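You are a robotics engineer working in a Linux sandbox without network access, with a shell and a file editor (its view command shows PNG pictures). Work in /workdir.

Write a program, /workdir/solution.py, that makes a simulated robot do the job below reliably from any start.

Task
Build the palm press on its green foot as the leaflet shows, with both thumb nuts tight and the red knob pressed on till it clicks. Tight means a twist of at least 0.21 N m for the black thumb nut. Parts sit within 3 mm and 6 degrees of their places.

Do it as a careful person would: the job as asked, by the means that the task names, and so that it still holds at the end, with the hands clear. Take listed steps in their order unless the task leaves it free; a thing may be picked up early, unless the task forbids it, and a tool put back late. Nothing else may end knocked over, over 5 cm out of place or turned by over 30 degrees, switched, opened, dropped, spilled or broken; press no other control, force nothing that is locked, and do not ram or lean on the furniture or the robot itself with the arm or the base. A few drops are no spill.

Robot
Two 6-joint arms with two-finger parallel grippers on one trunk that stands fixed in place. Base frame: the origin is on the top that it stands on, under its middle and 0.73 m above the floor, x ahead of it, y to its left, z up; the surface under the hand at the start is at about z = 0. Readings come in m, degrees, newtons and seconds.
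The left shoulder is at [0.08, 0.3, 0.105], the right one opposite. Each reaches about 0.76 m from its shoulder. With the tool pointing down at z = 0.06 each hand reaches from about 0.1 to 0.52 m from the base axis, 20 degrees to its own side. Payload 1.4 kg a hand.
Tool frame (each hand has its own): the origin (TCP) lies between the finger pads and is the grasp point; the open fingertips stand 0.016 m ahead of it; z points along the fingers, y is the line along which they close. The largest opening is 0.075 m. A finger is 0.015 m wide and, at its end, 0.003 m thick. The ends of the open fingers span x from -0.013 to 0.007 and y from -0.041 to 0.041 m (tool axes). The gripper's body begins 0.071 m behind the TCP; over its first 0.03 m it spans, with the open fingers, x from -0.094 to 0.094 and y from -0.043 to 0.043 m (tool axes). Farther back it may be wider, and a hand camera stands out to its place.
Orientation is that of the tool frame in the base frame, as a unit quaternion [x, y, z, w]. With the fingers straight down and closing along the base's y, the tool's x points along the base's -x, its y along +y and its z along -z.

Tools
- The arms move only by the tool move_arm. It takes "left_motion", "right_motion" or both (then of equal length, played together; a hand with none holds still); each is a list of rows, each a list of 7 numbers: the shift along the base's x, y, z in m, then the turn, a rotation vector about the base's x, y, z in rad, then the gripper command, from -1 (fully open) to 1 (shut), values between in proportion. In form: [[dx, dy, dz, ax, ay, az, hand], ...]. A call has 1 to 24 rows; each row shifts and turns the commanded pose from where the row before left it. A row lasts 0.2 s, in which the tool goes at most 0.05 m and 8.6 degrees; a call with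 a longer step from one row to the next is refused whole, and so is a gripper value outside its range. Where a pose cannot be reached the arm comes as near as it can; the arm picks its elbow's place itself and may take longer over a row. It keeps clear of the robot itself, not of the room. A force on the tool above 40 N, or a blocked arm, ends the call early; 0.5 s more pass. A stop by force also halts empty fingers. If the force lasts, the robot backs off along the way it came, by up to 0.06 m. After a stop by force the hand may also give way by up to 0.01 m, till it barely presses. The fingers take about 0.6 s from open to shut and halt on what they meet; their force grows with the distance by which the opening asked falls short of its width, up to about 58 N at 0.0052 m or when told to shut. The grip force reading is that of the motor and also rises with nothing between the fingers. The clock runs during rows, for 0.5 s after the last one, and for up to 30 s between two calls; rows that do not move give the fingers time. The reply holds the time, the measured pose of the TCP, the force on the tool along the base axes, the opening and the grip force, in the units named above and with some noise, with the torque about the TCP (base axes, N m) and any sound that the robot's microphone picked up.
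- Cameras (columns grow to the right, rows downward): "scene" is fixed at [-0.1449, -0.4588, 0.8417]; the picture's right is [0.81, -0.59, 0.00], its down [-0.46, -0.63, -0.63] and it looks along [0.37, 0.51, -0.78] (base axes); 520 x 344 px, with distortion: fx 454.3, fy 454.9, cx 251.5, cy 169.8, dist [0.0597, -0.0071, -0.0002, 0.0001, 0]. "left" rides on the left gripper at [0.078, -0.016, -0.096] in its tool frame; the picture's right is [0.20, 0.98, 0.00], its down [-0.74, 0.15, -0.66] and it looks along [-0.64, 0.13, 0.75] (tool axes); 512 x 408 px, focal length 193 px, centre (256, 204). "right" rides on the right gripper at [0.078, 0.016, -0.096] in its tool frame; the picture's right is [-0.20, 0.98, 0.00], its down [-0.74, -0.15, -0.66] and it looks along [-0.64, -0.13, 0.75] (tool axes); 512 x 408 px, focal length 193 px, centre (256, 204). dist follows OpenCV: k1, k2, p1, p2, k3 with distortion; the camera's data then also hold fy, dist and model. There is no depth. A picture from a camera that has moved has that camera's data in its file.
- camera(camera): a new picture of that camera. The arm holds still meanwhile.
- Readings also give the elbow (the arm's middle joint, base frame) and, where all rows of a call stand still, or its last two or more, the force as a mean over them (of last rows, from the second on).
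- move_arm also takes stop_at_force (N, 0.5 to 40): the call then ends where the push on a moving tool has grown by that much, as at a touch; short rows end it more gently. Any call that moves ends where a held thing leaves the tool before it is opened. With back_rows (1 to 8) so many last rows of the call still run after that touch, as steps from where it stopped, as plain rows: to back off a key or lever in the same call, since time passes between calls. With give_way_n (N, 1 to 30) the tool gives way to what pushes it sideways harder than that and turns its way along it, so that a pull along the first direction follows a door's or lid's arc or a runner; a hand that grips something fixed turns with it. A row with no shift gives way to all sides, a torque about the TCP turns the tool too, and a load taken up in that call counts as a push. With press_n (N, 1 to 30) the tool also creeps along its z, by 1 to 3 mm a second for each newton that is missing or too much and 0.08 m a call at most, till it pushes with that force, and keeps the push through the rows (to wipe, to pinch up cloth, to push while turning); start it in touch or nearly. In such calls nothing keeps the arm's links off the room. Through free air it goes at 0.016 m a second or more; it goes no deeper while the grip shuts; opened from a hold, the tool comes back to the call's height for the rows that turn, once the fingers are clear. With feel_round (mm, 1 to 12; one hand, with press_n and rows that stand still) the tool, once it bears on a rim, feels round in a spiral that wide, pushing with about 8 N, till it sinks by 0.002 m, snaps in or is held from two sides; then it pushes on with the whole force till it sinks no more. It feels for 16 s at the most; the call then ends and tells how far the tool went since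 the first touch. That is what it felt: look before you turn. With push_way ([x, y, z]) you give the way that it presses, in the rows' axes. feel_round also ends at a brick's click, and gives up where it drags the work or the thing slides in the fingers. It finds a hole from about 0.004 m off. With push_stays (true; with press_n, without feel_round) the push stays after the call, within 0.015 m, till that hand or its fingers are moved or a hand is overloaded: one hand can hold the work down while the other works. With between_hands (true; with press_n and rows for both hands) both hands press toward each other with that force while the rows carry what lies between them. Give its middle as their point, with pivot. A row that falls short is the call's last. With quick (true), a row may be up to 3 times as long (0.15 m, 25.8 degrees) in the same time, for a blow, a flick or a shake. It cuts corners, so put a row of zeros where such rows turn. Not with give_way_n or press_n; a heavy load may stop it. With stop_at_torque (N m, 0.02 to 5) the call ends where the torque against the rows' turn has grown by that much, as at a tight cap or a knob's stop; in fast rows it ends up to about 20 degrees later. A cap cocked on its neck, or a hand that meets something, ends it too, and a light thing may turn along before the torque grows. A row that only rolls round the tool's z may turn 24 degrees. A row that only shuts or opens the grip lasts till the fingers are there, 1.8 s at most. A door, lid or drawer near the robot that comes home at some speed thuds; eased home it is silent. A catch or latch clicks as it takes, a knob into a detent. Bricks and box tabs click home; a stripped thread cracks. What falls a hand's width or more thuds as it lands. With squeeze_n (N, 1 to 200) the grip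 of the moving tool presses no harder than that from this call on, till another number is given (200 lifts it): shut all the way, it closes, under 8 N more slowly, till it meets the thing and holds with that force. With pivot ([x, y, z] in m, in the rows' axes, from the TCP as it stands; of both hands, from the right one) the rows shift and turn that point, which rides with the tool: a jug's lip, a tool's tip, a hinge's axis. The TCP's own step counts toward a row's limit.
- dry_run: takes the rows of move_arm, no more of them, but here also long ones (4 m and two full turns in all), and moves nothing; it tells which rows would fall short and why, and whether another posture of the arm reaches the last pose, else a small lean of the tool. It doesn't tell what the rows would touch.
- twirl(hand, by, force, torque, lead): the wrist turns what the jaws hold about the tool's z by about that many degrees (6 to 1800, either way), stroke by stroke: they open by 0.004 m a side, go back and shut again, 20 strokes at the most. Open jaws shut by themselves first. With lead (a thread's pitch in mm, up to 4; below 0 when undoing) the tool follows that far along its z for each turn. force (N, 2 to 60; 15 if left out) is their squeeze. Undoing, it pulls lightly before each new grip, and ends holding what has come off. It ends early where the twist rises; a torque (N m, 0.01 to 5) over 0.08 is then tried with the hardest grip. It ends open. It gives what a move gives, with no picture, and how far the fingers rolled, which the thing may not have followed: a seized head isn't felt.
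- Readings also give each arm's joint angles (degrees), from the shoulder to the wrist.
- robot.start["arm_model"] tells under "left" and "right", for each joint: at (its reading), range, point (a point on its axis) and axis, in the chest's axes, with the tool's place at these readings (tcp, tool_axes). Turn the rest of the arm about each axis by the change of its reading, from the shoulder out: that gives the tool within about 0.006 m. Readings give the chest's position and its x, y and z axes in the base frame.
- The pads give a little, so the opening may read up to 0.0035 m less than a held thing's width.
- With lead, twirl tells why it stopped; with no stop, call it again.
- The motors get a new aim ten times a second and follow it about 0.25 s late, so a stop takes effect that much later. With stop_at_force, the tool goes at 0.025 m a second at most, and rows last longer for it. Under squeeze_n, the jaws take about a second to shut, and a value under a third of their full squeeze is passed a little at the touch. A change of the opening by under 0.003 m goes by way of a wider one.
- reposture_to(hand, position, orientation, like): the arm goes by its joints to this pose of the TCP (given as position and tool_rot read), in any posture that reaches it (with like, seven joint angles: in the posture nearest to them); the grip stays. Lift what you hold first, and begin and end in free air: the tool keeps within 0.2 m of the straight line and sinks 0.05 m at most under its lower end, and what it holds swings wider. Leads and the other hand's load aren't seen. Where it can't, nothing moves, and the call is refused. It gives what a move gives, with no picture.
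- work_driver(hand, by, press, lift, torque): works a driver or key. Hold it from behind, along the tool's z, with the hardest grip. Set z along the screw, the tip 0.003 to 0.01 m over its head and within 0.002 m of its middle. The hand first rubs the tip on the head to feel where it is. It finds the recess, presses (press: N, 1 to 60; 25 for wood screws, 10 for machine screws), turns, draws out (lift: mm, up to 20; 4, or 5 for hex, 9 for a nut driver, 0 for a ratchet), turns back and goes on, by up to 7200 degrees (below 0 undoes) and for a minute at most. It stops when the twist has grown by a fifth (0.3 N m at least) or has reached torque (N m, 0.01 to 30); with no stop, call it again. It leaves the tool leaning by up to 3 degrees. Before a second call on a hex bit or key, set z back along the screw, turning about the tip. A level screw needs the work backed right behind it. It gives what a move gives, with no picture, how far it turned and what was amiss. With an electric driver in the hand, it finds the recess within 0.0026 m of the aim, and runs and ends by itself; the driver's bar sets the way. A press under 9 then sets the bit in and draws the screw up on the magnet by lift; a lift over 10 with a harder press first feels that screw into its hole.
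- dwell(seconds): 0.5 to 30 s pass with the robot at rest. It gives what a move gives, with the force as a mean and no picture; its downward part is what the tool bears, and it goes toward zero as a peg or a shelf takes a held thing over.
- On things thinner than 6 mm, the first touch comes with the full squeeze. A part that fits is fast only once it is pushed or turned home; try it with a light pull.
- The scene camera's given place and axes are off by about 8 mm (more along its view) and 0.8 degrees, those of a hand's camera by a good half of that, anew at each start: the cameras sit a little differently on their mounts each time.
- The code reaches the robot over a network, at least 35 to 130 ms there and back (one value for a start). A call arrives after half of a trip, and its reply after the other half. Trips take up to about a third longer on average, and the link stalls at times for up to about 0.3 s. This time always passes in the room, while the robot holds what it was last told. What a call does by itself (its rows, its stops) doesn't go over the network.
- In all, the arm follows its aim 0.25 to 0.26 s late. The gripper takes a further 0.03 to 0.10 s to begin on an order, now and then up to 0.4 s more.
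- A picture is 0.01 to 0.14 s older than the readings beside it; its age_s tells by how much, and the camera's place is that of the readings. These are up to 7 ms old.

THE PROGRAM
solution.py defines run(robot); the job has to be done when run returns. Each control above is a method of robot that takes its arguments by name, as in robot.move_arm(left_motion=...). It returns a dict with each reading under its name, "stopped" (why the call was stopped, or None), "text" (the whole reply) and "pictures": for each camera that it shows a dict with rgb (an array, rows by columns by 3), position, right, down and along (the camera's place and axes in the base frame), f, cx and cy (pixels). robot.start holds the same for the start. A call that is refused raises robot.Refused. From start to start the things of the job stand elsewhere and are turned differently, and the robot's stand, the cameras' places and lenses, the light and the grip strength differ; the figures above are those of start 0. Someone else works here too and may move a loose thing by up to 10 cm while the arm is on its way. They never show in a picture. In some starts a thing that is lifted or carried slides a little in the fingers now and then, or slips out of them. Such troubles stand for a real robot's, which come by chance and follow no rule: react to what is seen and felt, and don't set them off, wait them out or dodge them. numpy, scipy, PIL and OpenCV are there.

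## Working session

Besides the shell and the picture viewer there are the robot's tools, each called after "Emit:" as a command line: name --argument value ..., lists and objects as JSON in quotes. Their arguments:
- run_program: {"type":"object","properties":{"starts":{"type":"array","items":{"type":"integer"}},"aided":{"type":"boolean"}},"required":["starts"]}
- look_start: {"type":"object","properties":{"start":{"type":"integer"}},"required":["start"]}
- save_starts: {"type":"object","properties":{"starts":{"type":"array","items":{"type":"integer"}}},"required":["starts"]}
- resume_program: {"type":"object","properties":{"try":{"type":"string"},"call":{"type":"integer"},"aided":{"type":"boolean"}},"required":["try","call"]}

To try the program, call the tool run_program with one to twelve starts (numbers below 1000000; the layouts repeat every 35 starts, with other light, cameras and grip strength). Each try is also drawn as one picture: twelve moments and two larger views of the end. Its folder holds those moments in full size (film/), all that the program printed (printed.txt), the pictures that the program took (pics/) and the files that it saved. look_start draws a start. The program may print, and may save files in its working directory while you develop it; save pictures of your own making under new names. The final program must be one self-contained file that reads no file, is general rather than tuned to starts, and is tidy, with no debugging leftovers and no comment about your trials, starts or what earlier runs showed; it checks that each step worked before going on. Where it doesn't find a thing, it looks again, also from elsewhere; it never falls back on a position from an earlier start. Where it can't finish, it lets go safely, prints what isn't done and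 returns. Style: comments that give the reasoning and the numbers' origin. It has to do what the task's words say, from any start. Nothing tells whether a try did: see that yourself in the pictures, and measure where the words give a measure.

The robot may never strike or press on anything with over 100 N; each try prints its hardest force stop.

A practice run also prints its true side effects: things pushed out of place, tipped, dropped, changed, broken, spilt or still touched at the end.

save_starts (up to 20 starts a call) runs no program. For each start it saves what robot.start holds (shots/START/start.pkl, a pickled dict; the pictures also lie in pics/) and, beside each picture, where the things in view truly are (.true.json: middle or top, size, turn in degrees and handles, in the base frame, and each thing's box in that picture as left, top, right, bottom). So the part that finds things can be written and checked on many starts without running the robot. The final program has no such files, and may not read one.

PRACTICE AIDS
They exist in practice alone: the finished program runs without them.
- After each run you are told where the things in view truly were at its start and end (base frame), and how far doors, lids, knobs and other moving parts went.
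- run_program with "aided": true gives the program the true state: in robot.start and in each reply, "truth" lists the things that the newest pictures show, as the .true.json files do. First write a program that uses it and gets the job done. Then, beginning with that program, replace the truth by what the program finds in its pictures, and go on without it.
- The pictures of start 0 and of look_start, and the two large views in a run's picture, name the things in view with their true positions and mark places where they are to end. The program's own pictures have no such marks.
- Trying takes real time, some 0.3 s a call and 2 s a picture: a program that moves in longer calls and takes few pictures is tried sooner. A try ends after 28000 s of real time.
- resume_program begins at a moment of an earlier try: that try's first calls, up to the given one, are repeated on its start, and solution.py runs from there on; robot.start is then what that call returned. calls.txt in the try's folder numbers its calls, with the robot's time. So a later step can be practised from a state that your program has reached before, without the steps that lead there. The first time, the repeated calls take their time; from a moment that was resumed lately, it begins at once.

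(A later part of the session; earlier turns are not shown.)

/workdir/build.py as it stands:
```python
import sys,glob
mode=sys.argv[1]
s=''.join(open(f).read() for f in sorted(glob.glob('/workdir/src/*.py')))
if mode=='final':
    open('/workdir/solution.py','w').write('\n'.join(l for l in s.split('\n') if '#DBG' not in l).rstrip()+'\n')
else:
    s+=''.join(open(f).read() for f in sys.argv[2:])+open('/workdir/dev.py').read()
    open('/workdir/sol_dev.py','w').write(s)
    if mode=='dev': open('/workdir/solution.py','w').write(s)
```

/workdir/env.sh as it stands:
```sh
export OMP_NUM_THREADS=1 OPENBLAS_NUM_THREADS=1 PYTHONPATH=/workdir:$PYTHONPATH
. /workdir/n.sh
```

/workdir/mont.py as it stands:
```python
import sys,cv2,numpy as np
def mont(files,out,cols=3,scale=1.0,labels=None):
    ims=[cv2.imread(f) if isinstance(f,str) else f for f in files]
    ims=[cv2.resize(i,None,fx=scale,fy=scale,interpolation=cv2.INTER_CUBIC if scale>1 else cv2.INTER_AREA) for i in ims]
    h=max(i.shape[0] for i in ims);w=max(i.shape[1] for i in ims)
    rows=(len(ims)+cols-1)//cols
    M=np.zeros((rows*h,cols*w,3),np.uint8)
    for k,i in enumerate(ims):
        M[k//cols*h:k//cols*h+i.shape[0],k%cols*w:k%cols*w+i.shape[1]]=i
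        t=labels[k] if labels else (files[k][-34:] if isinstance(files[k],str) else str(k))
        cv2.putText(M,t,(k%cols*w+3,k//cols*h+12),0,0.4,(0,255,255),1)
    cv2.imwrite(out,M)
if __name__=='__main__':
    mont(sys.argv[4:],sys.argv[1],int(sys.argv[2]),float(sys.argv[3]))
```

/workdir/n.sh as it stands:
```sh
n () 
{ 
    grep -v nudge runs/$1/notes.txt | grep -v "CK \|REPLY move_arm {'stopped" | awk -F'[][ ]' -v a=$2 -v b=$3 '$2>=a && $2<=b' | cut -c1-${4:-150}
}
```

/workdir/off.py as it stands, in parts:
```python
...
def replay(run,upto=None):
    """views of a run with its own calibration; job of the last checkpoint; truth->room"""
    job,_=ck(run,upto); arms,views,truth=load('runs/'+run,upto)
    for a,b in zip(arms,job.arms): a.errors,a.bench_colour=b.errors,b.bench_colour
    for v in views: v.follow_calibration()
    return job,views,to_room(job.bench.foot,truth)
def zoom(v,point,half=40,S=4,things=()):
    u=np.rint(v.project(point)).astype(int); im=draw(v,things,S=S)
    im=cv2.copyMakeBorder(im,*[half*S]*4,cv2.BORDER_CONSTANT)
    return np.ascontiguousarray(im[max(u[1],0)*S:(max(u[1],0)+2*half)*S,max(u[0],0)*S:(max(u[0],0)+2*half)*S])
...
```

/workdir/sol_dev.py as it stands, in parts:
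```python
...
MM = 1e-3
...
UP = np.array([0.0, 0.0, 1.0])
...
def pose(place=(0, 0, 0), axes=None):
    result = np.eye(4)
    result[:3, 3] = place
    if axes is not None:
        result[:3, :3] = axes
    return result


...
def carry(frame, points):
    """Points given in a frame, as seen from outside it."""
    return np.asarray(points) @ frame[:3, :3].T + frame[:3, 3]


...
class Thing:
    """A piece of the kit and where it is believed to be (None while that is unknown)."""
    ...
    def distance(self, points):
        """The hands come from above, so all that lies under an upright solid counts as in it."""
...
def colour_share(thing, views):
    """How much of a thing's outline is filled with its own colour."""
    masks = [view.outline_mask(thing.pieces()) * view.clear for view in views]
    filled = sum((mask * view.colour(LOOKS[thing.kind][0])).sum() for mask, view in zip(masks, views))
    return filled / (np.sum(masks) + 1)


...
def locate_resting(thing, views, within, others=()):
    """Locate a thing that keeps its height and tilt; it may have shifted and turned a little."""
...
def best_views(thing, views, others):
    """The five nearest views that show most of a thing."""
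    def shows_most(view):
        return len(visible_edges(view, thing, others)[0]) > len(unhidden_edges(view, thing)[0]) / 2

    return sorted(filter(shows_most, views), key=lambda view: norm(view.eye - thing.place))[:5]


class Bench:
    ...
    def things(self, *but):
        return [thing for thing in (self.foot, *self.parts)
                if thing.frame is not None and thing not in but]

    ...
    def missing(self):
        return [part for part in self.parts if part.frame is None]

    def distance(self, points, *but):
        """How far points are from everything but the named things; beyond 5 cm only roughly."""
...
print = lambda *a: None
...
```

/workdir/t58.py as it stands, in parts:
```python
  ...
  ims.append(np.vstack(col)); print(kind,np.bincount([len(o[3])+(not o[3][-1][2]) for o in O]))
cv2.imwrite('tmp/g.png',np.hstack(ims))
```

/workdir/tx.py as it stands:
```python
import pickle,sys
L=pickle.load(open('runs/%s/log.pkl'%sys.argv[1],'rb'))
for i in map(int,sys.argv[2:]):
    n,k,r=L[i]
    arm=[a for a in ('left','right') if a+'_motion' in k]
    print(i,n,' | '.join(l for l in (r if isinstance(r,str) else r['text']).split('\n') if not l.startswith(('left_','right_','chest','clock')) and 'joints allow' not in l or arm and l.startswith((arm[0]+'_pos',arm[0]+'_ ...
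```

Emit:
run_program --starts '[117,118,119,120,121,122,123,124,125,126,127,130]' --aided true

```text
start 117: the program ran to its end; ended at 1603 s after 755 calls; force stops 0; side effects: none; picture: runs/036_start117/film.png
truly, at the start (base frame, m): brass nest die middle [0.403, 0.065, 0.01], turned 72.0 degrees; spacer sleeve middle [0.363, -0.129, 0.038], turned 124.0 degrees; spacer sleeve middle [0.279, 0.18, 0.038], turned 45.0 degrees; green press bridge middle [0.174, -0.31, 0.012], turned 118.0 degrees; return spring middle [0.425, -0.313, 0.008], turned 178.0 degrees; steel ram middle [0.162, -0.064, 0.051], turned -140.0 degrees; black thumb nut middle [0.257, 0.111, 0.008], turned -167.0 degrees; black thumb nut middle [0.331, -0.176, 0.008], turned -89.0 degrees; red palm knob middle [0.363, -0.033, 0.016], turned 36.0 degrees; big plunger middle [0.387, 0.283, 0.016], turned -60.0 degrees; short steel spring coils middle [0.387, 0.327, 0.016], slid to 0.0 (shut 0.0, open 0.007); return spring coils middle [0.425, -0.313, 0.023], slid to 0.0 (shut 0.0, open 0.014); big plunger middle [0.349, 0.283, 0.016], turned -130.0 degrees; short steel spring middle [0.387, 0.327, 0.009], turned 90.0 degrees; ram holder middle [0.38, -0.255, 0.019], turned -90.0 degrees; short steel spring coils middle [0.349, 0.327, 0.016], slid to 0.0 (shut 0.0, open 0.007)
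truly, at the end (base frame, m): brass nest die middle [0.28, -0.041, 0.02], turned 85.0 degrees; spacer sleeve middle [0.28, -0.09, 0.056], turned 133.0 degrees; spacer sleeve middle [0.28, 0.01, 0.056], turned 37.0 degrees; green press bridge middle [0.279, -0.04, 0.105], turned -90.0 degrees; return spring middle [0.424, -0.274, 0.008], turned -172.0 degrees; steel ram middle [0.162, -0.064, 0.051], turned -140.0 degrees; black thumb nut middle [0.28, -0.09, 0.124], turned 171.0 degrees; black thumb nut middle [0.28, 0.01, 0.124], turned -80.0 degrees; red palm knob middle [0.363, -0.033, 0.016], turned 36.0 degrees; short steel spring coils middle [0.311, 0.327, 0.016], slid to 0.0 (shut 0.0, open 0.007); big plunger middle [0.311, 0.283, 0.016], turned 160.0 degrees; short steel spring coils middle [0.273, 0.327, 0.016], slid to 0.0 (shut 0.0, open 0.007); big plunger middle [0.349, 0.283, 0.016], turned -130.0 degrees; big plunger middle [0.273, 0.283, 0.016], turned 90.0 degrees; short steel spring coils middle [0.387, 0.327, 0.016], slid to 0.0 (shut 0.0, open 0.007); big plunger middle [0.387, 0.283, 0.016], turned -60.0 degrees
truly, parts that move: short steel spring coils slides from 0 (shut) to 7 (open) mm: 0 at the start, 0 to 0 on the way, 0 at the end; return spring coils slides from 0 (shut) to 14 (open) mm: 0 at the start, 0 to 0.1 on the way, 0 at the end

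start 118: the program ran to its end; ended at 1523 s after 848 calls; force stops 0; side effects: none; picture: runs/036_start118/film.png
truly, at the start (base frame, m): brass nest die middle [0.239, 0.297, 0.01], turned 8.0 degrees; spacer sleeve middle [0.236, 0.23, 0.038], turned -8.0 degrees; spacer sleeve middle [0.205, 0.169, 0.038], turned 176.0 degrees; green press bridge middle [0.195, -0.077, 0.012], turned 39.0 degrees; return spring middle [0.34, 0.128, 0.008], turned -171.0 degrees; steel ram middle [0.338, 0.074, 0.051], turned -53.0 degrees; black thumb nut middle [0.112, 0.187, 0.008], turned 70.0 degrees; black thumb nut middle [0.137, 0.117, 0.008], turned -16.0 degrees; red palm knob middle [0.386, -0.228, 0.016], turned -65.0 degrees; big plunger middle [0.387, 0.433, 0.016], turned -60.0 degrees; big plunger middle [0.349, 0.433, 0.016], turned -130.0 degrees; big plunger middle [0.311, 0.433, 0.016], turned 160.0 degrees; return spring coils middle [0.34, 0.128, 0.023], slid to 0.0 (shut 0.0, open 0.014); spring and plunger holder middle [0.33, 0.455, 0.006], turned -90.0 degrees; short steel spring coils middle [0.387, 0.477, 0.016], slid to 0.0 (shut 0.0, open 0.007); big plunger middle [0.273, 0.433, 0.016], turned 90.0 degrees
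truly, at the end (base frame, m): brass nest die middle [0.28, 0.11, 0.02], turned -162.0 degrees; spacer sleeve middle [0.281, 0.16, 0.055], turned -51.0 degrees; spacer sleeve middle [0.28, 0.06, 0.055], turned 170.0 degrees; green press bridge middle [0.28, 0.109, 0.105], turned 90.0 degrees; return spring middle [0.28, 0.11, 0.13], turned -35.0 degrees; steel ram middle [0.28, 0.109, 0.106], turned -72.0 degrees; black thumb nut middle [0.28, 0.16, 0.116], turned 39.0 degrees; black thumb nut middle [0.28, 0.06, 0.116], turned -22.0 degrees; red palm knob middle [0.28, 0.109, 0.162], turned -4.0 degrees; return spring coils middle [0.28, 0.11, 0.116], slid to 0.0012 (shut 0.0, open 0.014); big plunger middle [0.311, 0.433, 0.016], turned 160.0 degrees; big plunger middle [0.349, 0.433, 0.016], turned -130.0 degrees; big plunger middle [0.387, 0.433, 0.016], turned -60.0 degrees; spring and plunger holder middle [0.33, 0.455, 0.006], turned -90.0 degrees; ram holder middle [0.38, -0.105, 0.019], turned -90.0 degrees; palm press leaflet middle [0.561, 0.068, 0.133], turned -87.0 degrees
truly, parts that move: return spring coils slides from 0 (shut) to 14 (open) mm: 0 at the start, 0 to 5.1 on the way, 1.2 at the end; short steel spring coils slides from 0 (shut) to 7 (open) mm: 0 at the start, 0 to 0 on the way, 0 at the end

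start 119: the program ran to its end; ended at 1688 s after 935 calls; force stops 0; side effects: none; picture: runs/036_start119/film.png
truly, at the start (base frame, m): brass nest die middle [0.373, 0.295, 0.01], turned 101.0 degrees; spacer sleeve middle [0.265, -0.143, 0.038], turned -67.0 degrees; spacer sleeve middle [0.14, 0.165, 0.038], turned 82.0 degrees; green press bridge middle [0.143, -0.1, 0.012], turned -14.0 degrees; return spring middle [0.401, -0.09, 0.008], turned 105.0 degrees; steel ram middle [0.321, 0.197, 0.051], turned -96.0 degrees; black thumb nut middle [0.4, 0.11, 0.008], turned 168.0 degrees; black thumb nut middle [0.29, -0.065, 0.008], turned -14.0 degrees; red palm knob middle [0.203, 0.016, 0.016], turned 150.0 degrees; big plunger middle [0.387, 0.383, 0.016], turned -60.0 degrees; big plunger middle [0.349, 0.383, 0.016], turned -130.0 degrees; big plunger middle [0.311, 0.383, 0.016], turned 160.0 degrees; short steel spring coils middle [0.387, 0.427, 0.016], slid to 0.0 (shut 0.0, open 0.007); spring and plunger holder middle [0.33, 0.405, 0.006], turned -90.0 degrees; short steel spring middle [0.387, 0.427, 0.009], turned 90.0 degrees; short steel spring coils middle [0.349, 0.427, 0.016], slid to 0.0 (shut 0.0, open 0.007)
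truly, at the end (base frame, m): brass nest die middle [0.28, 0.061, 0.02], turned -169.0 degrees; spacer sleeve middle [0.28, 0.01, 0.055], turned -48.0 degrees; spacer sleeve middle [0.28, 0.11, 0.055], turned 61.0 degrees; green press bridge middle [0.28, 0.061, 0.105], turned -90.0 degrees; return spring middle [0.28, 0.06, 0.116], turned 153.0 degrees; steel ram middle [0.28, 0.061, 0.106], turned -137.0 degrees; black thumb nut middle [0.28, 0.11, 0.116], turned -36.0 degrees; black thumb nut middle [0.28, 0.01, 0.116], turned -74.0 degrees; red palm knob middle [0.28, 0.061, 0.162], turned 59.0 degrees; return spring coils middle [0.28, 0.06, 0.13], slid to 0.0012 (shut 0.0, open 0.014); big plunger middle [0.273, 0.383, 0.016], turned 90.0 degrees; big plunger middle [0.349, 0.383, 0.016], turned -130.0 degrees; big plunger middle [0.387, 0.383, 0.016], turned -60.0 degrees; spring and plunger holder middle [0.33, 0.405, 0.006], turned -90.0 degrees; ram holder middle [0.38, -0.155, 0.019], turned -90.0 degrees; palm press leaflet middle [0.555, 0.113, 0.133], turned -90.0 degrees
truly, parts that move: short steel spring coils slides from 0 (shut) to 7 (open) mm: 0 at the start, 0 to 0 on the way, 0 at the end; return spring coils slides from 0 (shut) to 14 (open) mm: 0 at the start, 0 to 2.5 on the way, 1.2 at the end

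start 120: the program ran to its end; ended at 1483 s after 871 calls; force stops 0; side effects: none; picture: runs/036_start120/film.png
truly, at the start (base frame, m): brass nest die middle [0.349, 0.226, 0.01], turned -63.0 degrees; spacer sleeve middle [0.396, -0.006, 0.038], turned 71.0 degrees; spacer sleeve middle [0.264, -0.036, 0.038], turned -176.0 degrees; black thumb nut middle [0.27, 0.179, 0.008], turned 132.0 degrees; black thumb nut middle [0.223, 0.283, 0.008], turned -122.0 degrees; red palm knob middle [0.332, -0.065, 0.016], turned -135.0 degrees; big plunger middle [0.387, 0.383, 0.016], turned -60.0 degrees; big plunger middle [0.349, 0.383, 0.016], turned -130.0 degrees; big plunger middle [0.311, 0.383, 0.016], turned 160.0 degrees; short steel spring coils middle [0.387, 0.427, 0.016], slid to 0.0 (shut 0.0, open 0.007); spring and plunger holder middle [0.33, 0.405, 0.006], turned -90.0 degrees; short steel spring coils middle [0.349, 0.427, 0.016], slid to 0.0 (shut 0.0, open 0.007); ram holder middle [0.38, -0.155, 0.019], turned -90.0 degrees; short steel spring middle [0.349, 0.427, 0.009], turned 90.0 degrees; big plunger middle [0.273, 0.383, 0.016], turned 90.0 degrees; short steel spring coils middle [0.311, 0.427, 0.016], slid to 0.0 (shut 0.0, open 0.007)
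truly, at the end (base frame, m): brass nest die middle [0.28, 0.061, 0.02], turned -89.0 degrees; spacer sleeve middle [0.28, 0.009, 0.056], turned 76.0 degrees; spacer sleeve middle [0.28, 0.11, 0.056], turned 62.0 degrees; green press bridge middle [0.279, 0.06, 0.105], turned -90.0 degrees; return spring middle [0.281, 0.06, 0.117], turned 40.0 degrees; steel ram middle [0.28, 0.06, 0.106], turned 42.0 degrees; black thumb nut middle [0.28, 0.11, 0.124], turned 147.0 degrees; black thumb nut middle [0.28, 0.01, 0.124], turned -92.0 degrees; red palm knob middle [0.28, 0.06, 0.162], turned -117.0 degrees; return spring coils middle [0.281, 0.06, 0.13], slid to 0.0012 (shut 0.0, open 0.014); big plunger middle [0.311, 0.383, 0.016], turned 160.0 degrees; big plunger middle [0.349, 0.383, 0.016], turned -130.0 degrees; big plunger middle [0.273, 0.383, 0.016], turned 90.0 degrees; big plunger middle [0.387, 0.383, 0.016], turned -60.0 degrees; ram holder middle [0.38, -0.155, 0.019], turned -90.0 degrees; spring and plunger holder middle [0.33, 0.405, 0.006], turned -90.0 degrees
truly, parts that move: short steel spring coils slides from 0 (shut) to 7 (open) mm: 0 at the start, 0 to 0 on the way, 0 at the end; return spring coils slides from 0 (shut) to 14 (open) mm: 0 at the start, 0 to 1.8 on the way, 1.2 at the end

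start 121: the program ran to its end; ended at 1429 s after 655 calls; force stops 0; side effects: none; picture: runs/036_start121/film.png
truly, at the start (base frame, m): brass nest die middle [0.32, 0.162, 0.01], turned -15.0 degrees; spacer sleeve middle [0.327, 0.268, 0.038], turned -55.0 degrees; spacer sleeve middle [0.17, -0.056, 0.038], turned 78.0 degrees; green press bridge middle [0.295, -0.294, 0.012], turned 26.0 degrees; steel ram middle [0.204, -0.142, 0.051], turned 67.0 degrees; black thumb nut middle [0.084, 0.005, 0.008], turned -113.0 degrees; black thumb nut middle [0.165, 0.165, 0.008], turned -94.0 degrees; red palm knob middle [0.024, -0.103, 0.016], turned -77.0 degrees; big plunger middle [0.337, 0.333, 0.016], turned -60.0 degrees; ram holder middle [0.33, -0.205, 0.019], turned -90.0 degrees; short steel spring coils middle [0.337, 0.377, 0.016], slid to 0.0 (shut 0.0, open 0.007); big plunger middle [0.299, 0.333, 0.016], turned -130.0 degrees; short steel spring middle [0.337, 0.377, 0.009], turned 90.0 degrees; short steel spring coils middle [0.299, 0.377, 0.016], slid to 0.0 (shut 0.0, open 0.007); short steel spring middle [0.299, 0.377, 0.009], turned 90.0 degrees; big plunger middle [0.261, 0.333, 0.016], turned 160.0 degrees
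truly, at the end (base frame, m): brass nest die middle [0.23, 0.011, 0.02], turned 64.0 degrees; spacer sleeve middle [0.23, -0.039, 0.056], turned 124.0 degrees; green press bridge middle [0.23, 0.011, 0.105], turned 90.0 degrees; return spring middle [0.026, -0.162, 0.011], turned -109.0 degrees; steel ram middle [0.204, -0.142, 0.051], turned 67.0 degrees; black thumb nut middle [0.23, -0.04, 0.124], turned -114.0 degrees; red palm knob middle [0.024, -0.103, 0.016], turned -77.0 degrees; big plunger middle [0.299, 0.333, 0.016], turned -130.0 degrees; big plunger middle [0.337, 0.333, 0.016], turned -60.0 degrees; big plunger middle [0.261, 0.333, 0.016], turned 160.0 degrees; ram holder middle [0.33, -0.205, 0.019], turned -90.0 degrees; short steel spring coils middle [0.261, 0.377, 0.016], slid to 0.0 (shut 0.0, open 0.007); big plunger middle [0.223, 0.333, 0.016], turned 90.0 degrees; spring and plunger holder middle [0.28, 0.355, 0.006], turned -90.0 degrees; short steel spring coils middle [0.223, 0.377, 0.016], slid to 0.0 (shut 0.0, open 0.007); set of cord locks leaflet middle [0.494, 0.55, 0.133], turned -90.0 degrees
truly, parts that move: short steel spring coils slides from 0 (shut) to 7 (open) mm: 0 at the start, 0 to 0 on the way, 0 at the end; return spring coils slides from 0 (shut) to 14 (open) mm: 0 at the start, 0 to 0.1 on the way, 0 at the end

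start 122: the program ran to its end; ended at 1209 s after 731 calls; force stops 0; side effects: none; picture: runs/036_start122/film.png
truly, at the start (base frame, m): brass nest die middle [0.151, 0.11, 0.01], turned 92.0 degrees; spacer sleeve middle [0.104, -0.021, 0.038], turned 67.0 degrees; spacer sleeve middle [0.434, 0.037, 0.038], turned 175.0 degrees; green press bridge middle [0.4, -0.461, 0.012], turned 21.0 degrees; steel ram middle [0.366, -0.266, 0.051], turned 77.0 degrees; black thumb nut middle [0.363, 0.018, 0.008], turned -157.0 degrees; red palm knob middle [0.41, -0.124, 0.016], turned 138.0 degrees; short steel spring coils middle [0.387, 0.227, 0.016], slid to 0.0 (shut 0.0, open 0.007); ram holder middle [0.38, -0.355, 0.019], turned -90.0 degrees; short steel spring middle [0.387, 0.227, 0.009], turned 90.0 degrees; short steel spring coils middle [0.349, 0.227, 0.016], slid to 0.0 (shut 0.0, open 0.007); short steel spring middle [0.349, 0.227, 0.009], turned 90.0 degrees; short steel spring coils middle [0.311, 0.227, 0.016], slid to 0.0 (shut 0.0, open 0.007); big plunger middle [0.387, 0.183, 0.016], turned -60.0 degrees; short steel spring middle [0.311, 0.227, 0.009], turned 90.0 degrees; big plunger middle [0.349, 0.183, 0.016], turned -130.0 degrees
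truly, at the end (base frame, m): brass nest die middle [0.28, -0.14, 0.02], turned 56.0 degrees; spacer sleeve middle [0.28, -0.09, 0.056], turned 99.0 degrees; spacer sleeve middle [0.28, -0.19, 0.056], turned 145.0 degrees; green press bridge middle [0.28, -0.14, 0.105], turned 90.0 degrees; black thumb nut middle [0.28, -0.19, 0.124], turned 154.0 degrees; black thumb nut middle [0.28, -0.09, 0.124], turned -45.0 degrees; red palm knob middle [0.281, -0.14, 0.162], turned 112.0 degrees; ram holder middle [0.38, -0.355, 0.019], turned -90.0 degrees; set of cord locks leaflet middle [0.544, 0.4, 0.133], turned -90.0 degrees; big plunger middle [0.311, 0.183, 0.016], turned 160.0 degrees; big plunger middle [0.349, 0.183, 0.016], turned -130.0 degrees; big plunger middle [0.273, 0.183, 0.016], turned 90.0 degrees; spring and plunger holder middle [0.33, 0.205, 0.006], turned -90.0 degrees; big plunger middle [0.387, 0.183, 0.016], turned -60.0 degrees; palm press leaflet middle [0.599, -0.198, 0.133], turned -88.0 degrees
truly, parts that move: short steel spring coils slides from 0 (shut) to 7 (open) mm: 0 at the start, 0 to 0 on the way, 0 at the end; return spring coils slides from 0 (shut) to 14 (open) mm: 0 at the start, 0 to 2.9 on the way, 1.2 at the end

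start 123: the program ran to its end; ended at 1458 s after 869 calls; force stops 0; side effects: none; picture: runs/036_start123/film.png
truly, at the start (base frame, m): brass nest die middle [0.352, 0.113, 0.01], turned -50.0 degrees; spacer sleeve middle [0.281, 0.25, 0.038], turned -162.0 degrees; spacer sleeve middle [0.221, 0.095, 0.038], turned 164.0 degrees; green press bridge middle [0.132, -0.045, 0.012], turned 61.0 degrees; steel ram middle [0.213, 0.174, 0.051], turned -177.0 degrees; black thumb nut middle [0.116, 0.189, 0.008], turned -18.0 degrees; black thumb nut middle [0.352, -0.061, 0.008], turned 53.0 degrees; red palm knob middle [0.286, -0.054, 0.016], turned 96.0 degrees; big plunger middle [0.387, 0.383, 0.016], turned -60.0 degrees; big plunger middle [0.349, 0.383, 0.016], turned -130.0 degrees; big plunger middle [0.311, 0.383, 0.016], turned 160.0 degrees; short steel spring coils middle [0.387, 0.427, 0.016], slid to 0.0 (shut 0.0, open 0.007); spring and plunger holder middle [0.33, 0.405, 0.006], turned -90.0 degrees; short steel spring coils middle [0.349, 0.427, 0.016], slid to 0.0 (shut 0.0, open 0.007); ram holder middle [0.38, -0.155, 0.019], turned -90.0 degrees; short steel spring middle [0.349, 0.427, 0.009], turned 90.0 degrees
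truly, at the end (base frame, m): brass nest die middle [0.28, 0.061, 0.02], turned -157.0 degrees; spacer sleeve middle [0.28, 0.11, 0.056], turned -177.0 degrees; spacer sleeve middle [0.28, 0.011, 0.056], turned 152.0 degrees; green press bridge middle [0.28, 0.06, 0.105], turned 90.0 degrees; steel ram middle [0.28, 0.059, 0.106], turned -177.0 degrees; black thumb nut middle [0.28, 0.01, 0.124], turned 65.0 degrees; red palm knob middle [0.28, 0.059, 0.162], turned -11.0 degrees; big plunger middle [0.311, 0.383, 0.016], turned 160.0 degrees; big plunger middle [0.349, 0.383, 0.016], turned -130.0 degrees; big plunger middle [0.273, 0.383, 0.016], turned 90.0 degrees; big plunger middle [0.387, 0.383, 0.016], turned -60.0 degrees; spring and plunger holder middle [0.33, 0.405, 0.006], turned -90.0 degrees; ram holder middle [0.38, -0.155, 0.019], turned -90.0 degrees
truly, parts that move: short steel spring coils slides from 0 (shut) to 7 (open) mm: 0 at the start, 0 to 0 on the way, 0 at the end; return spring coils slides from 0 (shut) to 14 (open) mm: 0 at the start, 0 to 2.8 on the way, 1.2 at the end

start 124: the program ran to its end; ended at 1297 s after 682 calls; force stops 0; side effects: none; picture: runs/036_start124/film.png
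truly, at the start (base frame, m): brass nest die middle [0.303, 0.176, 0.01], turned -73.0 degrees; spacer sleeve middle [0.227, 0.229, 0.038], turned -160.0 degrees; spacer sleeve middle [0.287, 0.243, 0.038], turned 53.0 degrees; green press bridge middle [0.212, -0.155, 0.012], turned 84.0 degrees; return spring middle [0.24, -0.02, 0.008], turned 116.0 degrees; steel ram middle [0.304, -0.043, 0.051], turned -44.0 degrees; black thumb nut middle [0.136, 0.103, 0.008], turned 153.0 degrees; black thumb nut middle [0.116, 0.18, 0.008], turned -168.0 degrees; red palm knob middle [0.107, -0.041, 0.016], turned -13.0 degrees; big plunger middle [0.337, 0.433, 0.016], turned -60.0 degrees; big plunger middle [0.299, 0.433, 0.016], turned -130.0 degrees; short steel spring coils middle [0.337, 0.477, 0.016], slid to 0.0 (shut 0.0, open 0.007); big plunger middle [0.261, 0.433, 0.016], turned 160.0 degrees; short steel spring middle [0.337, 0.477, 0.009], turned 90.0 degrees; ram holder middle [0.33, -0.105, 0.019], turned -90.0 degrees; spring and plunger holder middle [0.28, 0.455, 0.006], turned -90.0 degrees
truly, at the end (base frame, m): brass nest die middle [0.23, 0.11, 0.02], turned 125.0 degrees; spacer sleeve middle [0.23, 0.16, 0.056], turned 139.0 degrees; spacer sleeve middle [0.23, 0.06, 0.056], turned 36.0 degrees; green press bridge middle [0.23, 0.11, 0.105], turned 90.0 degrees; return spring middle [0.229, 0.109, 0.117], turned -115.0 degrees; steel ram middle [0.229, 0.11, 0.106], turned -40.0 degrees; black thumb nut middle [0.23, 0.06, 0.124], turned 143.0 degrees; black thumb nut middle [0.23, 0.16, 0.124], turned 167.0 degrees; red palm knob middle [0.229, 0.11, 0.162], turned -25.0 degrees; return spring coils middle [0.229, 0.109, 0.13], slid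 to 0.0012 (shut 0.0, open 0.014); big plunger middle [0.223, 0.433, 0.016], turned 90.0 degrees; spring and plunger holder middle [0.28, 0.455, 0.006], turned -90.0 degrees; ram holder middle [0.33, -0.105, 0.019], turned -90.0 degrees; palm press leaflet middle [0.534, 0.09, 0.133], turned -84.0 degrees
truly, parts that move: short steel spring coils slides from 0 (shut) to 7 (open) mm: 0 at the start, 0 to 0 on the way, 0 at the end; return spring coils slides from 0 (shut) to 14 (open) mm: 0 at the start, 0 to 2.2 on the way, 1.2 at the end

start 125: the program ran to its end; ended at 527 s after 351 calls; force stops 0; side effects: none; picture: runs/036_start125/film.png
truly, at the start (base frame, m): brass nest die middle [0.411, 0.13, 0.01], turned 86.0 degrees; spacer sleeve middle [0.365, 0.023, 0.038], turned -138.0 degrees; spacer sleeve middle [0.143, 0.034, 0.038], turned 154.0 degrees; green press bridge middle [0.166, -0.107, 0.012], turned -150.0 degrees; return spring middle [0.192, 0.202, 0.008], turned 156.0 degrees; steel ram middle [0.424, -0.043, 0.051], turned -113.0 degrees; black thumb nut middle [0.213, 0.002, 0.008], turned 95.0 degrees; black thumb nut middle [0.364, 0.222, 0.008], turned -18.0 degrees; red palm knob middle [0.244, -0.276, 0.016], turned 89.0 degrees; big plunger middle [0.387, 0.383, 0.016], turned -60.0 degrees; big plunger middle [0.349, 0.383, 0.016], turned -130.0 degrees; big plunger middle [0.311, 0.383, 0.016], turned 160.0 degrees; short steel spring coils middle [0.387, 0.427, 0.016], slid to 0.0 (shut 0.0, open 0.007); spring and plunger holder middle [0.33, 0.405, 0.006], turned -90.0 degrees; short steel spring coils middle [0.349, 0.427, 0.016], slid to 0.0 (shut 0.0, open 0.007); ram holder middle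 [0.38, -0.155, 0.019], turned -90.0 degrees
truly, at the end (base frame, m): brass nest die middle [0.28, 0.06, 0.02], turned -152.0 degrees; spacer sleeve middle [0.28, 0.01, 0.056], turned -139.0 degrees; spacer sleeve middle [0.28, 0.11, 0.056], turned -179.0 degrees; green press bridge middle [0.082, -0.064, 0.018], turned -66.0 degrees; return spring middle [0.192, 0.202, 0.008], turned 156.0 degrees; steel ram middle [0.424, -0.043, 0.051], turned -113.0 degrees; black thumb nut middle [0.245, -0.136, 0.008], turned 10.0 degrees; red palm knob middle [0.244, -0.276, 0.016], turned 89.0 degrees; ram holder middle [0.386, -0.156, 0.019], turned -90.0 degrees; big plunger middle [0.311, 0.383, 0.016], turned 160.0 degrees; big plunger middle [0.349, 0.383, 0.016], turned -130.0 degrees; big plunger middle [0.273, 0.383, 0.016], turned 90.0 degrees; big plunger middle [0.387, 0.383, 0.016], turned -60.0 degrees; short steel spring coils middle [0.349, 0.427, 0.016], slid to 0.0 (shut 0.0, open 0.007); short steel spring coils middle [0.273, 0.427, 0.016], slid to 0.0 (shut 0.0, open 0.007); spring and plunger holder middle [0.33, 0.405, 0.006], turned -90.0 degrees
truly, parts that move: short steel spring coils slides from 0 (shut) to 7 (open) mm: 0 at the start, 0 to 0 on the way, 0 at the end; return spring coils slides from 0 (shut) to 14 (open) mm: 0 at the start, 0 to 0 on the way, 0 at the end

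start 126: the program ran to its end; ended at 1137 s after 599 calls; force stops 0; side effects: none; picture: runs/036_start126/film.png
truly, at the start (base frame, m): brass nest die middle [0.25, 0.134, 0.01], turned 88.0 degrees; spacer sleeve middle [0.339, 0.097, 0.038], turned -29.0 degrees; spacer sleeve middle [0.41, 0.093, 0.038], turned -169.0 degrees; green press bridge middle [0.11, -0.131, 0.012], turned 139.0 degrees; return spring middle [0.337, -0.07, 0.008], turned 18.0 degrees; steel ram middle [0.417, -0.319, 0.051], turned -165.0 degrees; black thumb nut middle [0.34, -0.02, 0.008], turned 176.0 degrees; black thumb nut middle [0.367, -0.168, 0.008], turned -116.0 degrees; red palm knob middle [0.292, -0.223, 0.016], turned -43.0 degrees; big plunger middle [0.387, 0.283, 0.016], turned -60.0 degrees; short steel spring coils middle [0.387, 0.327, 0.016], slid to 0.0 (shut 0.0, open 0.007); big plunger middle [0.349, 0.283, 0.016], turned -130.0 degrees; short steel spring middle [0.387, 0.327, 0.009], turned 90.0 degrees; ram holder middle [0.38, -0.255, 0.019], turned -90.0 degrees; short steel spring coils middle [0.349, 0.327, 0.016], slid to 0.0 (shut 0.0, open 0.007); short steel spring middle [0.349, 0.327, 0.009], turned 90.0 degrees
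truly, at the end (base frame, m): brass nest die middle [0.28, -0.04, 0.02], turned -73.0 degrees; spacer sleeve middle [0.28, -0.09, 0.056], turned -10.0 degrees; spacer sleeve middle [0.28, 0.01, 0.056], turned 178.0 degrees; green press bridge middle [0.28, -0.04, 0.105], turned 90.0 degrees; steel ram middle [0.417, -0.319, 0.051], turned -165.0 degrees; black thumb nut middle [0.28, -0.09, 0.124], turned -161.0 degrees; black thumb nut middle [0.28, 0.01, 0.124], turned -86.0 degrees; red palm knob middle [0.292, -0.223, 0.016], turned -43.0 degrees; ram holder middle [0.38, -0.255, 0.019], turned -90.0 degrees; short steel spring coils middle [0.311, 0.327, 0.016], slid to 0.0 (shut 0.0, open 0.007); big plunger middle [0.311, 0.283, 0.016], turned 160.0 degrees; short steel spring coils middle [0.273, 0.327, 0.016], slid to 0.0 (shut 0.0, open 0.007); big plunger middle [0.273, 0.283, 0.016], turned 90.0 degrees; short steel spring coils middle [0.349, 0.327, 0.016], slid to 0.0 (shut 0.0, open 0.007); big plunger middle [0.349, 0.283, 0.016], turned -130.0 degrees; short steel spring middle [0.311, 0.327, 0.009], turned 90.0 degrees
truly, parts that move: short steel spring coils slides from 0 (shut) to 7 (open) mm: 0 at the start, 0 to 0 on the way, 0 at the end; return spring coils slides from 0 (shut) to 14 (open) mm: 0 at the start, 0 to 0.4 on the way, 0 at the end

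start 127: the program ran to its end; ended at 1345 s after 822 calls; force stops 0; side effects: none; picture: runs/036_start127/film.png
truly, at the start (base frame, m): brass nest die middle [0.276, 0.213, 0.01], turned -162.0 degrees; spacer sleeve middle [0.203, 0.021, 0.038], turned 53.0 degrees; spacer sleeve middle [0.441, 0.198, 0.038], turned -45.0 degrees; green press bridge middle [0.338, 0.251, 0.012], turned -84.0 degrees; return spring middle [0.198, 0.067, 0.008], turned 94.0 degrees; steel ram middle [0.332, 0.14, 0.051], turned 93.0 degrees; black thumb nut middle [0.444, 0.33, 0.008], turned -141.0 degrees; black thumb nut middle [0.317, 0.01, 0.008], turned 77.0 degrees; red palm knob middle [0.268, -0.106, 0.016], turned -41.0 degrees; big plunger middle [0.387, 0.433, 0.016], turned -60.0 degrees; big plunger middle [0.349, 0.433, 0.016], turned -130.0 degrees; big plunger middle [0.311, 0.433, 0.016], turned 160.0 degrees; spring and plunger holder middle [0.33, 0.455, 0.006], turned -90.0 degrees; short steel spring coils middle [0.387, 0.477, 0.016], slid to 0.0 (shut 0.0, open 0.007); big plunger middle [0.273, 0.433, 0.016], turned 90.0 degrees; short steel spring coils middle [0.349, 0.477, 0.016], slid to 0.0 (shut 0.0, open 0.007)
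truly, at the end (base frame, m): brass nest die middle [0.28, 0.11, 0.02], turned -153.0 degrees; spacer sleeve middle [0.28, 0.06, 0.056], turned 62.0 degrees; spacer sleeve middle [0.28, 0.16, 0.056], turned -74.0 degrees; green press bridge middle [0.28, 0.11, 0.105], turned -90.0 degrees; return spring middle [0.28, 0.11, 0.117], turned 64.0 degrees; steel ram middle [0.28, 0.11, 0.106], turned 31.0 degrees; black thumb nut middle [0.28, 0.06, 0.124], turned 158.0 degrees; black thumb nut middle [0.28, 0.16, 0.124], turned -51.0 degrees; red palm knob middle [0.28, 0.11, 0.162], turned -18.0 degrees; return spring coils middle [0.28, 0.11, 0.13], slid to 0.0012 (shut 0.0, open 0.014); big plunger middle [0.311, 0.433, 0.016], turned 160.0 degrees; big plunger middle [0.349, 0.433, 0.016], turned -130.0 degrees; big plunger middle [0.273, 0.433, 0.016], turned 90.0 degrees; big plunger middle [0.387, 0.433, 0.016], turned -60.0 degrees; spring and plunger holder middle [0.33, 0.455, 0.006], turned -90.0 degrees; ram holder middle [0.38, -0.105, 0.019], turned -90.0 degrees
truly, parts that move: short steel spring coils slides from 0 (shut) to 7 (open) mm: 0 at the start, 0 to 0 on the way, 0 at the end; return spring coils slides from 0 (shut) to 14 (open) mm: 0 at the start, 0 to 2.9 on the way, 1.2 at the end

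start 130: the program ran to its end; ended at 1205 s after 731 calls; force stops 0; side effects: none; picture: runs/036_start130/film.png
truly, at the start (base frame, m): brass nest die middle [0.489, 0.376, 0.01], turned 54.0 degrees; spacer sleeve middle [0.127, 0.219, 0.038], turned -85.0 degrees; spacer sleeve middle [0.295, 0.336, 0.038], turned -108.0 degrees; green press bridge middle [0.16, 0.02, 0.012], turned -14.0 degrees; return spring middle [0.41, 0.282, 0.008], turned -76.0 degrees; steel ram middle [0.159, 0.17, 0.051], turned -36.0 degrees; black thumb nut middle [0.355, 0.382, 0.008], turned 84.0 degrees; black thumb nut middle [0.147, 0.355, 0.008], turned 158.0 degrees; red palm knob middle [0.292, -0.193, 0.016], turned -156.0 degrees; return spring coils middle [0.41, 0.282, 0.023], slid to 0.0 (shut 0.0, open 0.014); big plunger middle [0.387, 0.483, 0.016], turned -60.0 degrees; big plunger middle [0.349, 0.483, 0.016], turned -130.0 degrees; big plunger middle [0.311, 0.483, 0.016], turned 160.0 degrees; spring and plunger holder middle [0.33, 0.505, 0.006], turned -90.0 degrees; short steel spring coils middle [0.387, 0.527, 0.016], slid to 0.0 (shut 0.0, open 0.007); palm press leaflet middle [0.578, 0.111, 0.133], turned -80.0 degrees
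truly, at the end (base frame, m): brass nest die middle [0.718, 0.53, 0.013], turned -128.0 degrees; spacer sleeve middle [0.279, 0.21, 0.056], turned -135.0 degrees; spacer sleeve middle [0.279, 0.11, 0.056], turned -154.0 degrees; green press bridge middle [0.28, 0.16, 0.105], turned 90.0 degrees; return spring middle [0.281, 0.16, 0.117], turned -84.0 degrees; steel ram middle [0.223, 0.157, 0.021], turned -72.0 degrees; black thumb nut middle [0.28, 0.11, 0.124], turned 35.0 degrees; black thumb nut middle [0.28, 0.21, 0.124], turned -150.0 degrees; red palm knob middle [0.292, -0.193, 0.016], turned -156.0 degrees; return spring coils middle [0.281, 0.16, 0.132], slid to 0.0 (shut 0.0, open 0.014); big plunger middle [0.311, 0.483, 0.016], turned 160.0 degrees; big plunger middle [0.349, 0.483, 0.016], turned -130.0 degrees; big plunger middle [0.273, 0.483, 0.016], turned 90.0 degrees; big plunger middle [0.387, 0.483, 0.016], turned -60.0 degrees; spring and plunger holder middle [0.33, 0.505, 0.006], turned -90.0 degrees; palm press leaflet middle [0.578, 0.111, 0.133], turned -80.0 degrees
truly, parts that move: return spring coils slides from 0 (shut) to 14 (open) mm: 0 at the start, 0 to 0.1 on the way, 0 at the end; short steel spring coils slides from 0 (shut) to 7 (open) mm: 0 at the start, 0 to 0 on the way, 0 at the end
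```

```bash
cd /workdir && . ./env.sh && python3 build.py x; cat runs/036*/notes.txt | grep -c "FORCED DROP"; grep -h "RECHECK" -A2 runs/036_start11[89]/notes.txt | grep "RECHECK" | sed 's/None, //g' | cut -c1-140; grep -h "RECHECK after" -B3 runs/036_start11[89]/notes.txt | grep turned | cut -c1-100; for s in 117 126; do echo == $s; awk '/FORCED DROP spring/{p=1} p' runs/036_start$s/notes.txt | grep "TROUBLE\|grasp \|sighted\|HOPE\|measure\|FORCED\|held" | grep -v PRINT | cut -c1-140 | head -24; done
```

```text
59
[558 959s] RECHECK before [([0.28, 0.16, 0.116], 50.0), ([0.28, 0.06, 0.116], -12.0)]
[571 977s] RECHECK after [([0.28, 0.16, 0.116], 50.0), ([0.28, 0.06, 0.116], -22.0)]
[572 977s] RECHECK before [([0.28, 0.16, 0.116], 50.0), ([0.28, 0.06, 0.116], -22.0)]
[585 996s] RECHECK after [([0.28, 0.16, 0.116], 39.0), ([0.28, 0.06, 0.116], -22.0)]
[750 1334s] RECHECK before [([0.28, 0.11, 0.116], -25.0), ([0.28, 0.01, 0.116], -64.0)]
[765 1359s] RECHECK after [([0.28, 0.11, 0.116], -25.0), ([0.28, 0.01, 0.116], -74.0)]
[766 1359s] RECHECK before [([0.28, 0.11, 0.116], -25.0), ([0.28, 0.01, 0.116], -74.0)]
[779 1379s] RECHECK after [([0.28, 0.11, 0.116], -36.0), ([0.28, 0.01, 0.116], -74.0)]
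[564 969s] turned 0.042 [0.61] 28.100 52.200 [ 1.316  1.379 -1.233]
[578 988s] turned 0.042 [0.67] 28.800 52.100 [0.412 0.007 2.516]
[757 1348s] turned 0.042 [0.71] 28.200 54.100 [ 0.553 -0.692  1.26 ]
[772 1370s] turned 0.042 [0.68] 28.300 54.200 [-0.003  1.064  1.477]
== 117
[428 654s] FORCED DROP spring [ 0.43  -0.277  0.059]
[429 655s] TROUBLE forced drop
[753 1576s] HOPELESS the spring is nowhere to be seen
== 126
[419 633s] FORCED DROP spring [ 0.333 -0.056  0.122]
[420 634s] TROUBLE forced drop
[597 1109s] sighted spring [ 0.347 -0.043  0.011] -0.000 0.223 0.286
[597 1109s] HOPELESS no hand can get at the spring
```

```bash
cd /workdir && . ./env.sh && for s in 121 125 130; do echo == $s; grep "TROUBLE\|grasp \|sighted\|HOPE\|measure\|FORCED\|held\|guard" runs/036_start$s/notes.txt | grep -v PRINT | cut -c1-140 | tail -12; done; cat > t56.py <<'EOF'
from off import *
job,views,T=replay('036_start117'); b=job.bench
p=carry(T,np.array([.424,-.274,0])); sp=b.missing()[0]; print(p,[h[:3,2:].T.round(3) for h in sp.hints], b.distance(p[None]+.005*UP))
vs=[v for v in views if 429<v.call<460]
t=Thing('spring',pose(p*(1,1,0))); bv=best_views(t,vs,b.things()); print([v.call for v in bv],locate_resting(t,bv,7*MM,b.things())[1],[ (round(locate_resting(t,[v],4*MM,b.things())[1],2),round(colour_share(t,[v]),2)) for v in bv])
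cv2.imwrite('tmp/g.png',np.hstack([zoom(v,p+.015*UP,30,4,[t]) for v in bv]))
EOF
python3 t56.py 2>&1 | tail
```

```text
== 121
[299 441s] grasp spring 0.918 right [ 0.  0. 19.] -10.000 True
[303 449s] guard refuses [ 0.148 -0.198  0.024] 12.000
[303 449s] grasp spring 0.894 right [ 0.  0. 19.] -10.000 True
[304 449s] guard refuses [ 0.152 -0.202  0.024] 12.000
[304 449s] grasp spring 0.891 right [-0.  0. 19.] -20.000 True
[305 449s] guard refuses [ 0.153 -0.203  0.023] 12.000
[305 449s] grasp spring 0.883 left [-0.  0. 19.] -20.000 True
[312 458s] measure spring [ 1.1 -0.1  0.1] 0.207 [([0.147, -0.2, 0.008], 0)]
[319 466s] held spring [ 1.4  0.1  1.5 -0.  -0.4  0. ] 0.347 [([0.148, -0.2, 0.034], 0)]
[321 469s] FORCED DROP spring [ 0.187 -0.149  0.134]
[322 470s] TROUBLE forced drop
[653 1399s] HOPELESS the spring is nowhere to be seen
== 125
[339 524s] TROUBLE row 1 steps farther than a row can; nothing moved
[340 524s] TROUBLE row 1 steps farther than a row can; nothing moved
[341 524s] TROUBLE row 1 steps farther than a row can; nothing moved
[342 524s] TROUBLE row 1 steps farther than a row can; nothing moved
[343 524s] TROUBLE row 1 steps farther than a row can; nothing moved
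[344 524s] TROUBLE row 1 steps farther than a row can; nothing moved
[345 524s] TROUBLE row 1 steps farther than a row can; nothing moved
[346 524s] TROUBLE row 1 steps farther than a row can; nothing moved
[347 524s] TROUBLE row 1 steps farther than a row can; nothing moved
[348 524s] TROUBLE row 1 steps farther than a row can; nothing moved
[349 524s] TROUBLE row 1 steps farther than a row can; nothing moved
[349 524s] HOPELESS too many tries have failed
== 130
[681 1124s] held spring [-1.1 -0.   0.  -0.   0.2 -0. ] 0.345 [([0.362, 0.223, 0.035], 0)]
[684 1127s] held spring [-2.5 -0.  -1.3  0.   0.2  0. ] 0.309 [([0.279, 0.164, 0.144], 0)]
[686 1129s] held spring [-0.1 -0.   0.   0.   0.1  0. ] 0.315 [([0.281, 0.16, 0.134], 0)]
[695 1139s] measure spring [-0.1  0.2 -0. ] 0.257 [([0.281, 0.16, 0.117], 0)]
[695 1139s] grasp ram 0.895 right [ 0.  0. 86.] -40.000 True
[703 1150s] measure ram [ 0.1  0.  -0.1] 0.365 [([0.159, 0.17, 0.051], 0)]
[708 1156s] held ram [ 0.3  0.8  0.3  0.6 -0.3 -0. ] 0.440 [([0.16, 0.171, 0.08], 1)]
[710 1158s] REPLY move_arm {'stopped': 'stopped in row 9 (right hand): the held thing left the tool; the commanded pose is now the measured 
[710 1158s] TROUBLE right arm: stopped in row 9 (right hand): the held thing left the tool; the commanded pose is now the measured one
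[729 1187s] sighted spring [0.271 0.161 0.124] 1.000 0.245 0.400
[729 1187s] sighted ram [0.486 0.039 0.011] 0.099 0.216 0.296
[729 1187s] HOPELESS no hand can get at the ram
[ 0.43  -0.277  0.   ] [array([[ 0.   , -0.   ,  1.   ],
       [ 0.423, -0.251, -0.001]]), array([[ 0.   ,  0.   ,  1.   ],
       [ 0.288, -0.042,  0.109]])] [0.008]
[446, 451, 437, 455, 441] 0.1643852811395275 [(np.float64(0.18), np.float64(0.42)), (np.float64(0.3), np.float64(0.65)), (np.float64(0.08), np.float64(0.21)), (np.float64(0.16), np.float64(0.49)), (np.float64(0.12), np.float64(0.45))]
```

View /workdir/tmp/g.png

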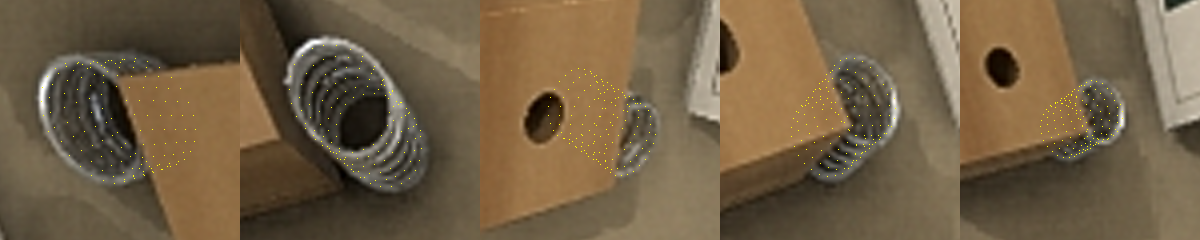

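```bash
cd /workdir && . ./env.sh && n 036_start125 225 335 170 | grep -v "nudge\|PRINT\|homed" | tail -32; python3 tx.py 036_start125 328 329 330 331 332 | cut -c1-520
```

```text
[270 410s] tap sleeve 0 6.450 [-0.6, 0.8, -0.4]
[271 413s] home sleeve 0 0.015 [0.1, 1.4, 5.4]
[275 418s] measure sleeve [-0.1  0.9 -0.1] 0.457 [([0.28, 0.11, 0.056], 0)]
[275 418s] grasp bridge 0.784 left [ 0.  0. 16.] -10.000 True
[279 419s] travel left [ 0.173 -0.106  0.06 ] safety 1.000 20 0 False
[281 424s] measure bridge [-0.1  0.1  0.2] 0.502 [([0.166, -0.107, 0.012], 0)]
[285 430s] gripped bridge 35.600 53.300
[287 431s] held bridge [-0.1  0.3  0.2 -0.1 -0.1 -0.3] 0.502 [([0.166, -0.106, 0.037], 1)]
[288 431s] travel left [0.285 0.063 0.162] safety 1.000 22 0 False
[289 434s] FORCED DROP bridge [ 0.214 -0.064  0.135]
[290 435s] REPLY move_arm {'heard': 'thud'}
[290 435s] TROUBLE forced drop
[295 440s] travel left [0.321 0.314 0.374] safety 1.000 21 0 False
[298 447s] travel right [ 0.312 -0.03   0.14 ] safety 1.000 13 0 False
[302 452s] travel right [ 0.222 -0.193  0.14 ] safety 1.000 9 0 False
[306 456s] travel right [ 0.133 -0.09   0.14 ] safety 1.000 31 0 False
[309 464s] sighted bridge [ 0.215 -0.068  0.012] -1.000 0.293 0.398
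[309 464s] grasp bridge 0.722 right [0. 0. 8.] 145.000 [ 0.13  -0.091  0.068]
[313 488s] travel right [ 0.211 -0.07   0.06 ] safety 1.000 22 0 False
[316 494s] measure bridge [-2.4 -1.5 -0.2] 0.269 [([0.21, -0.068, 0.022], 11)]
[319 499s] gripped bridge 35.800 51.600
[321 501s] held bridge [-1.4  0.1 -2.6 -0.3 -8.2 -0.4] 0.471 [([0.209, -0.07, 0.051], 8)]
[322 501s] travel right [ 0.126 -0.088  0.09 ] safety 1.000 23 0 False
[325 508s] held bridge [-0.1 -0.1  0.1 -0.2 -0.1 -0.1] 0.442 [([0.121, -0.091, 0.079], 89)]
[331 517s] measure bridge [-9.8 -9.  -0. ] 0.000 []
[331 517s] TROUBLE the bridge is not where it was expected
[332 519s] TROUBLE right arm: stopped in row 7 (right hand): the arm was blocked (forearm on something outside); the commanded pose is now the measured one
[333 524s] TROUBLE right arm: stopped in row 23 (right hand): the arm was blocked (forearm on something outside); the commanded pose is now the measured one
[334 524s] REFUSED move_arm row 1 steps farther than a row can; nothing moved
[334 524s] TROUBLE row 1 steps farther than a row can; nothing moved
[335 524s] REFUSED move_arm row 1 steps farther than a row can; nothing moved
[335 524s] TROUBLE row 1 steps farther than a row can; nothing moved
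328 move_arm right_position: [0.123, -0.0904, 0.0798] | right_wrist_force: [-0.8, -0.6, -0.4] | right_joint angles: [31.1, 23.6, 0.0, 126.8, 75.8, 38.8, 39.0]
329 move_arm right_position: [0.123, -0.0904, 0.0798] | right_wrist_force: [-0.1, 1.3, -1.1] | right_joint angles: [31.1, 23.6, 0.0, 126.8, 75.8, 38.8, 39.0]
330 move_arm right_position: [0.1386, -0.0814, 0.1158] | right_wrist_force: [0.6, -0.8, -2.3] | right_joint angles: [29.9, 21.5, 0.0, 121.6, 85.3, 17.2, -40.6]
331 camera taken
332 move_arm right_position: [0.1359, -0.0991, 0.0388] | right_wrist_force: [0.0, 2.3, 5.1] | right_joint angles: [29.6, 34.7, 0.0, 121.8, 88.8, 22.6, -102.0] | the right forearm leant on something, up to 45 N | hardest press of base, trunk or arm so far: 44 N | stops so far: 1 | stopped in row 7 (right hand): the arm was blocked (forearm on something outside); the commanded pose is now the measured one
```

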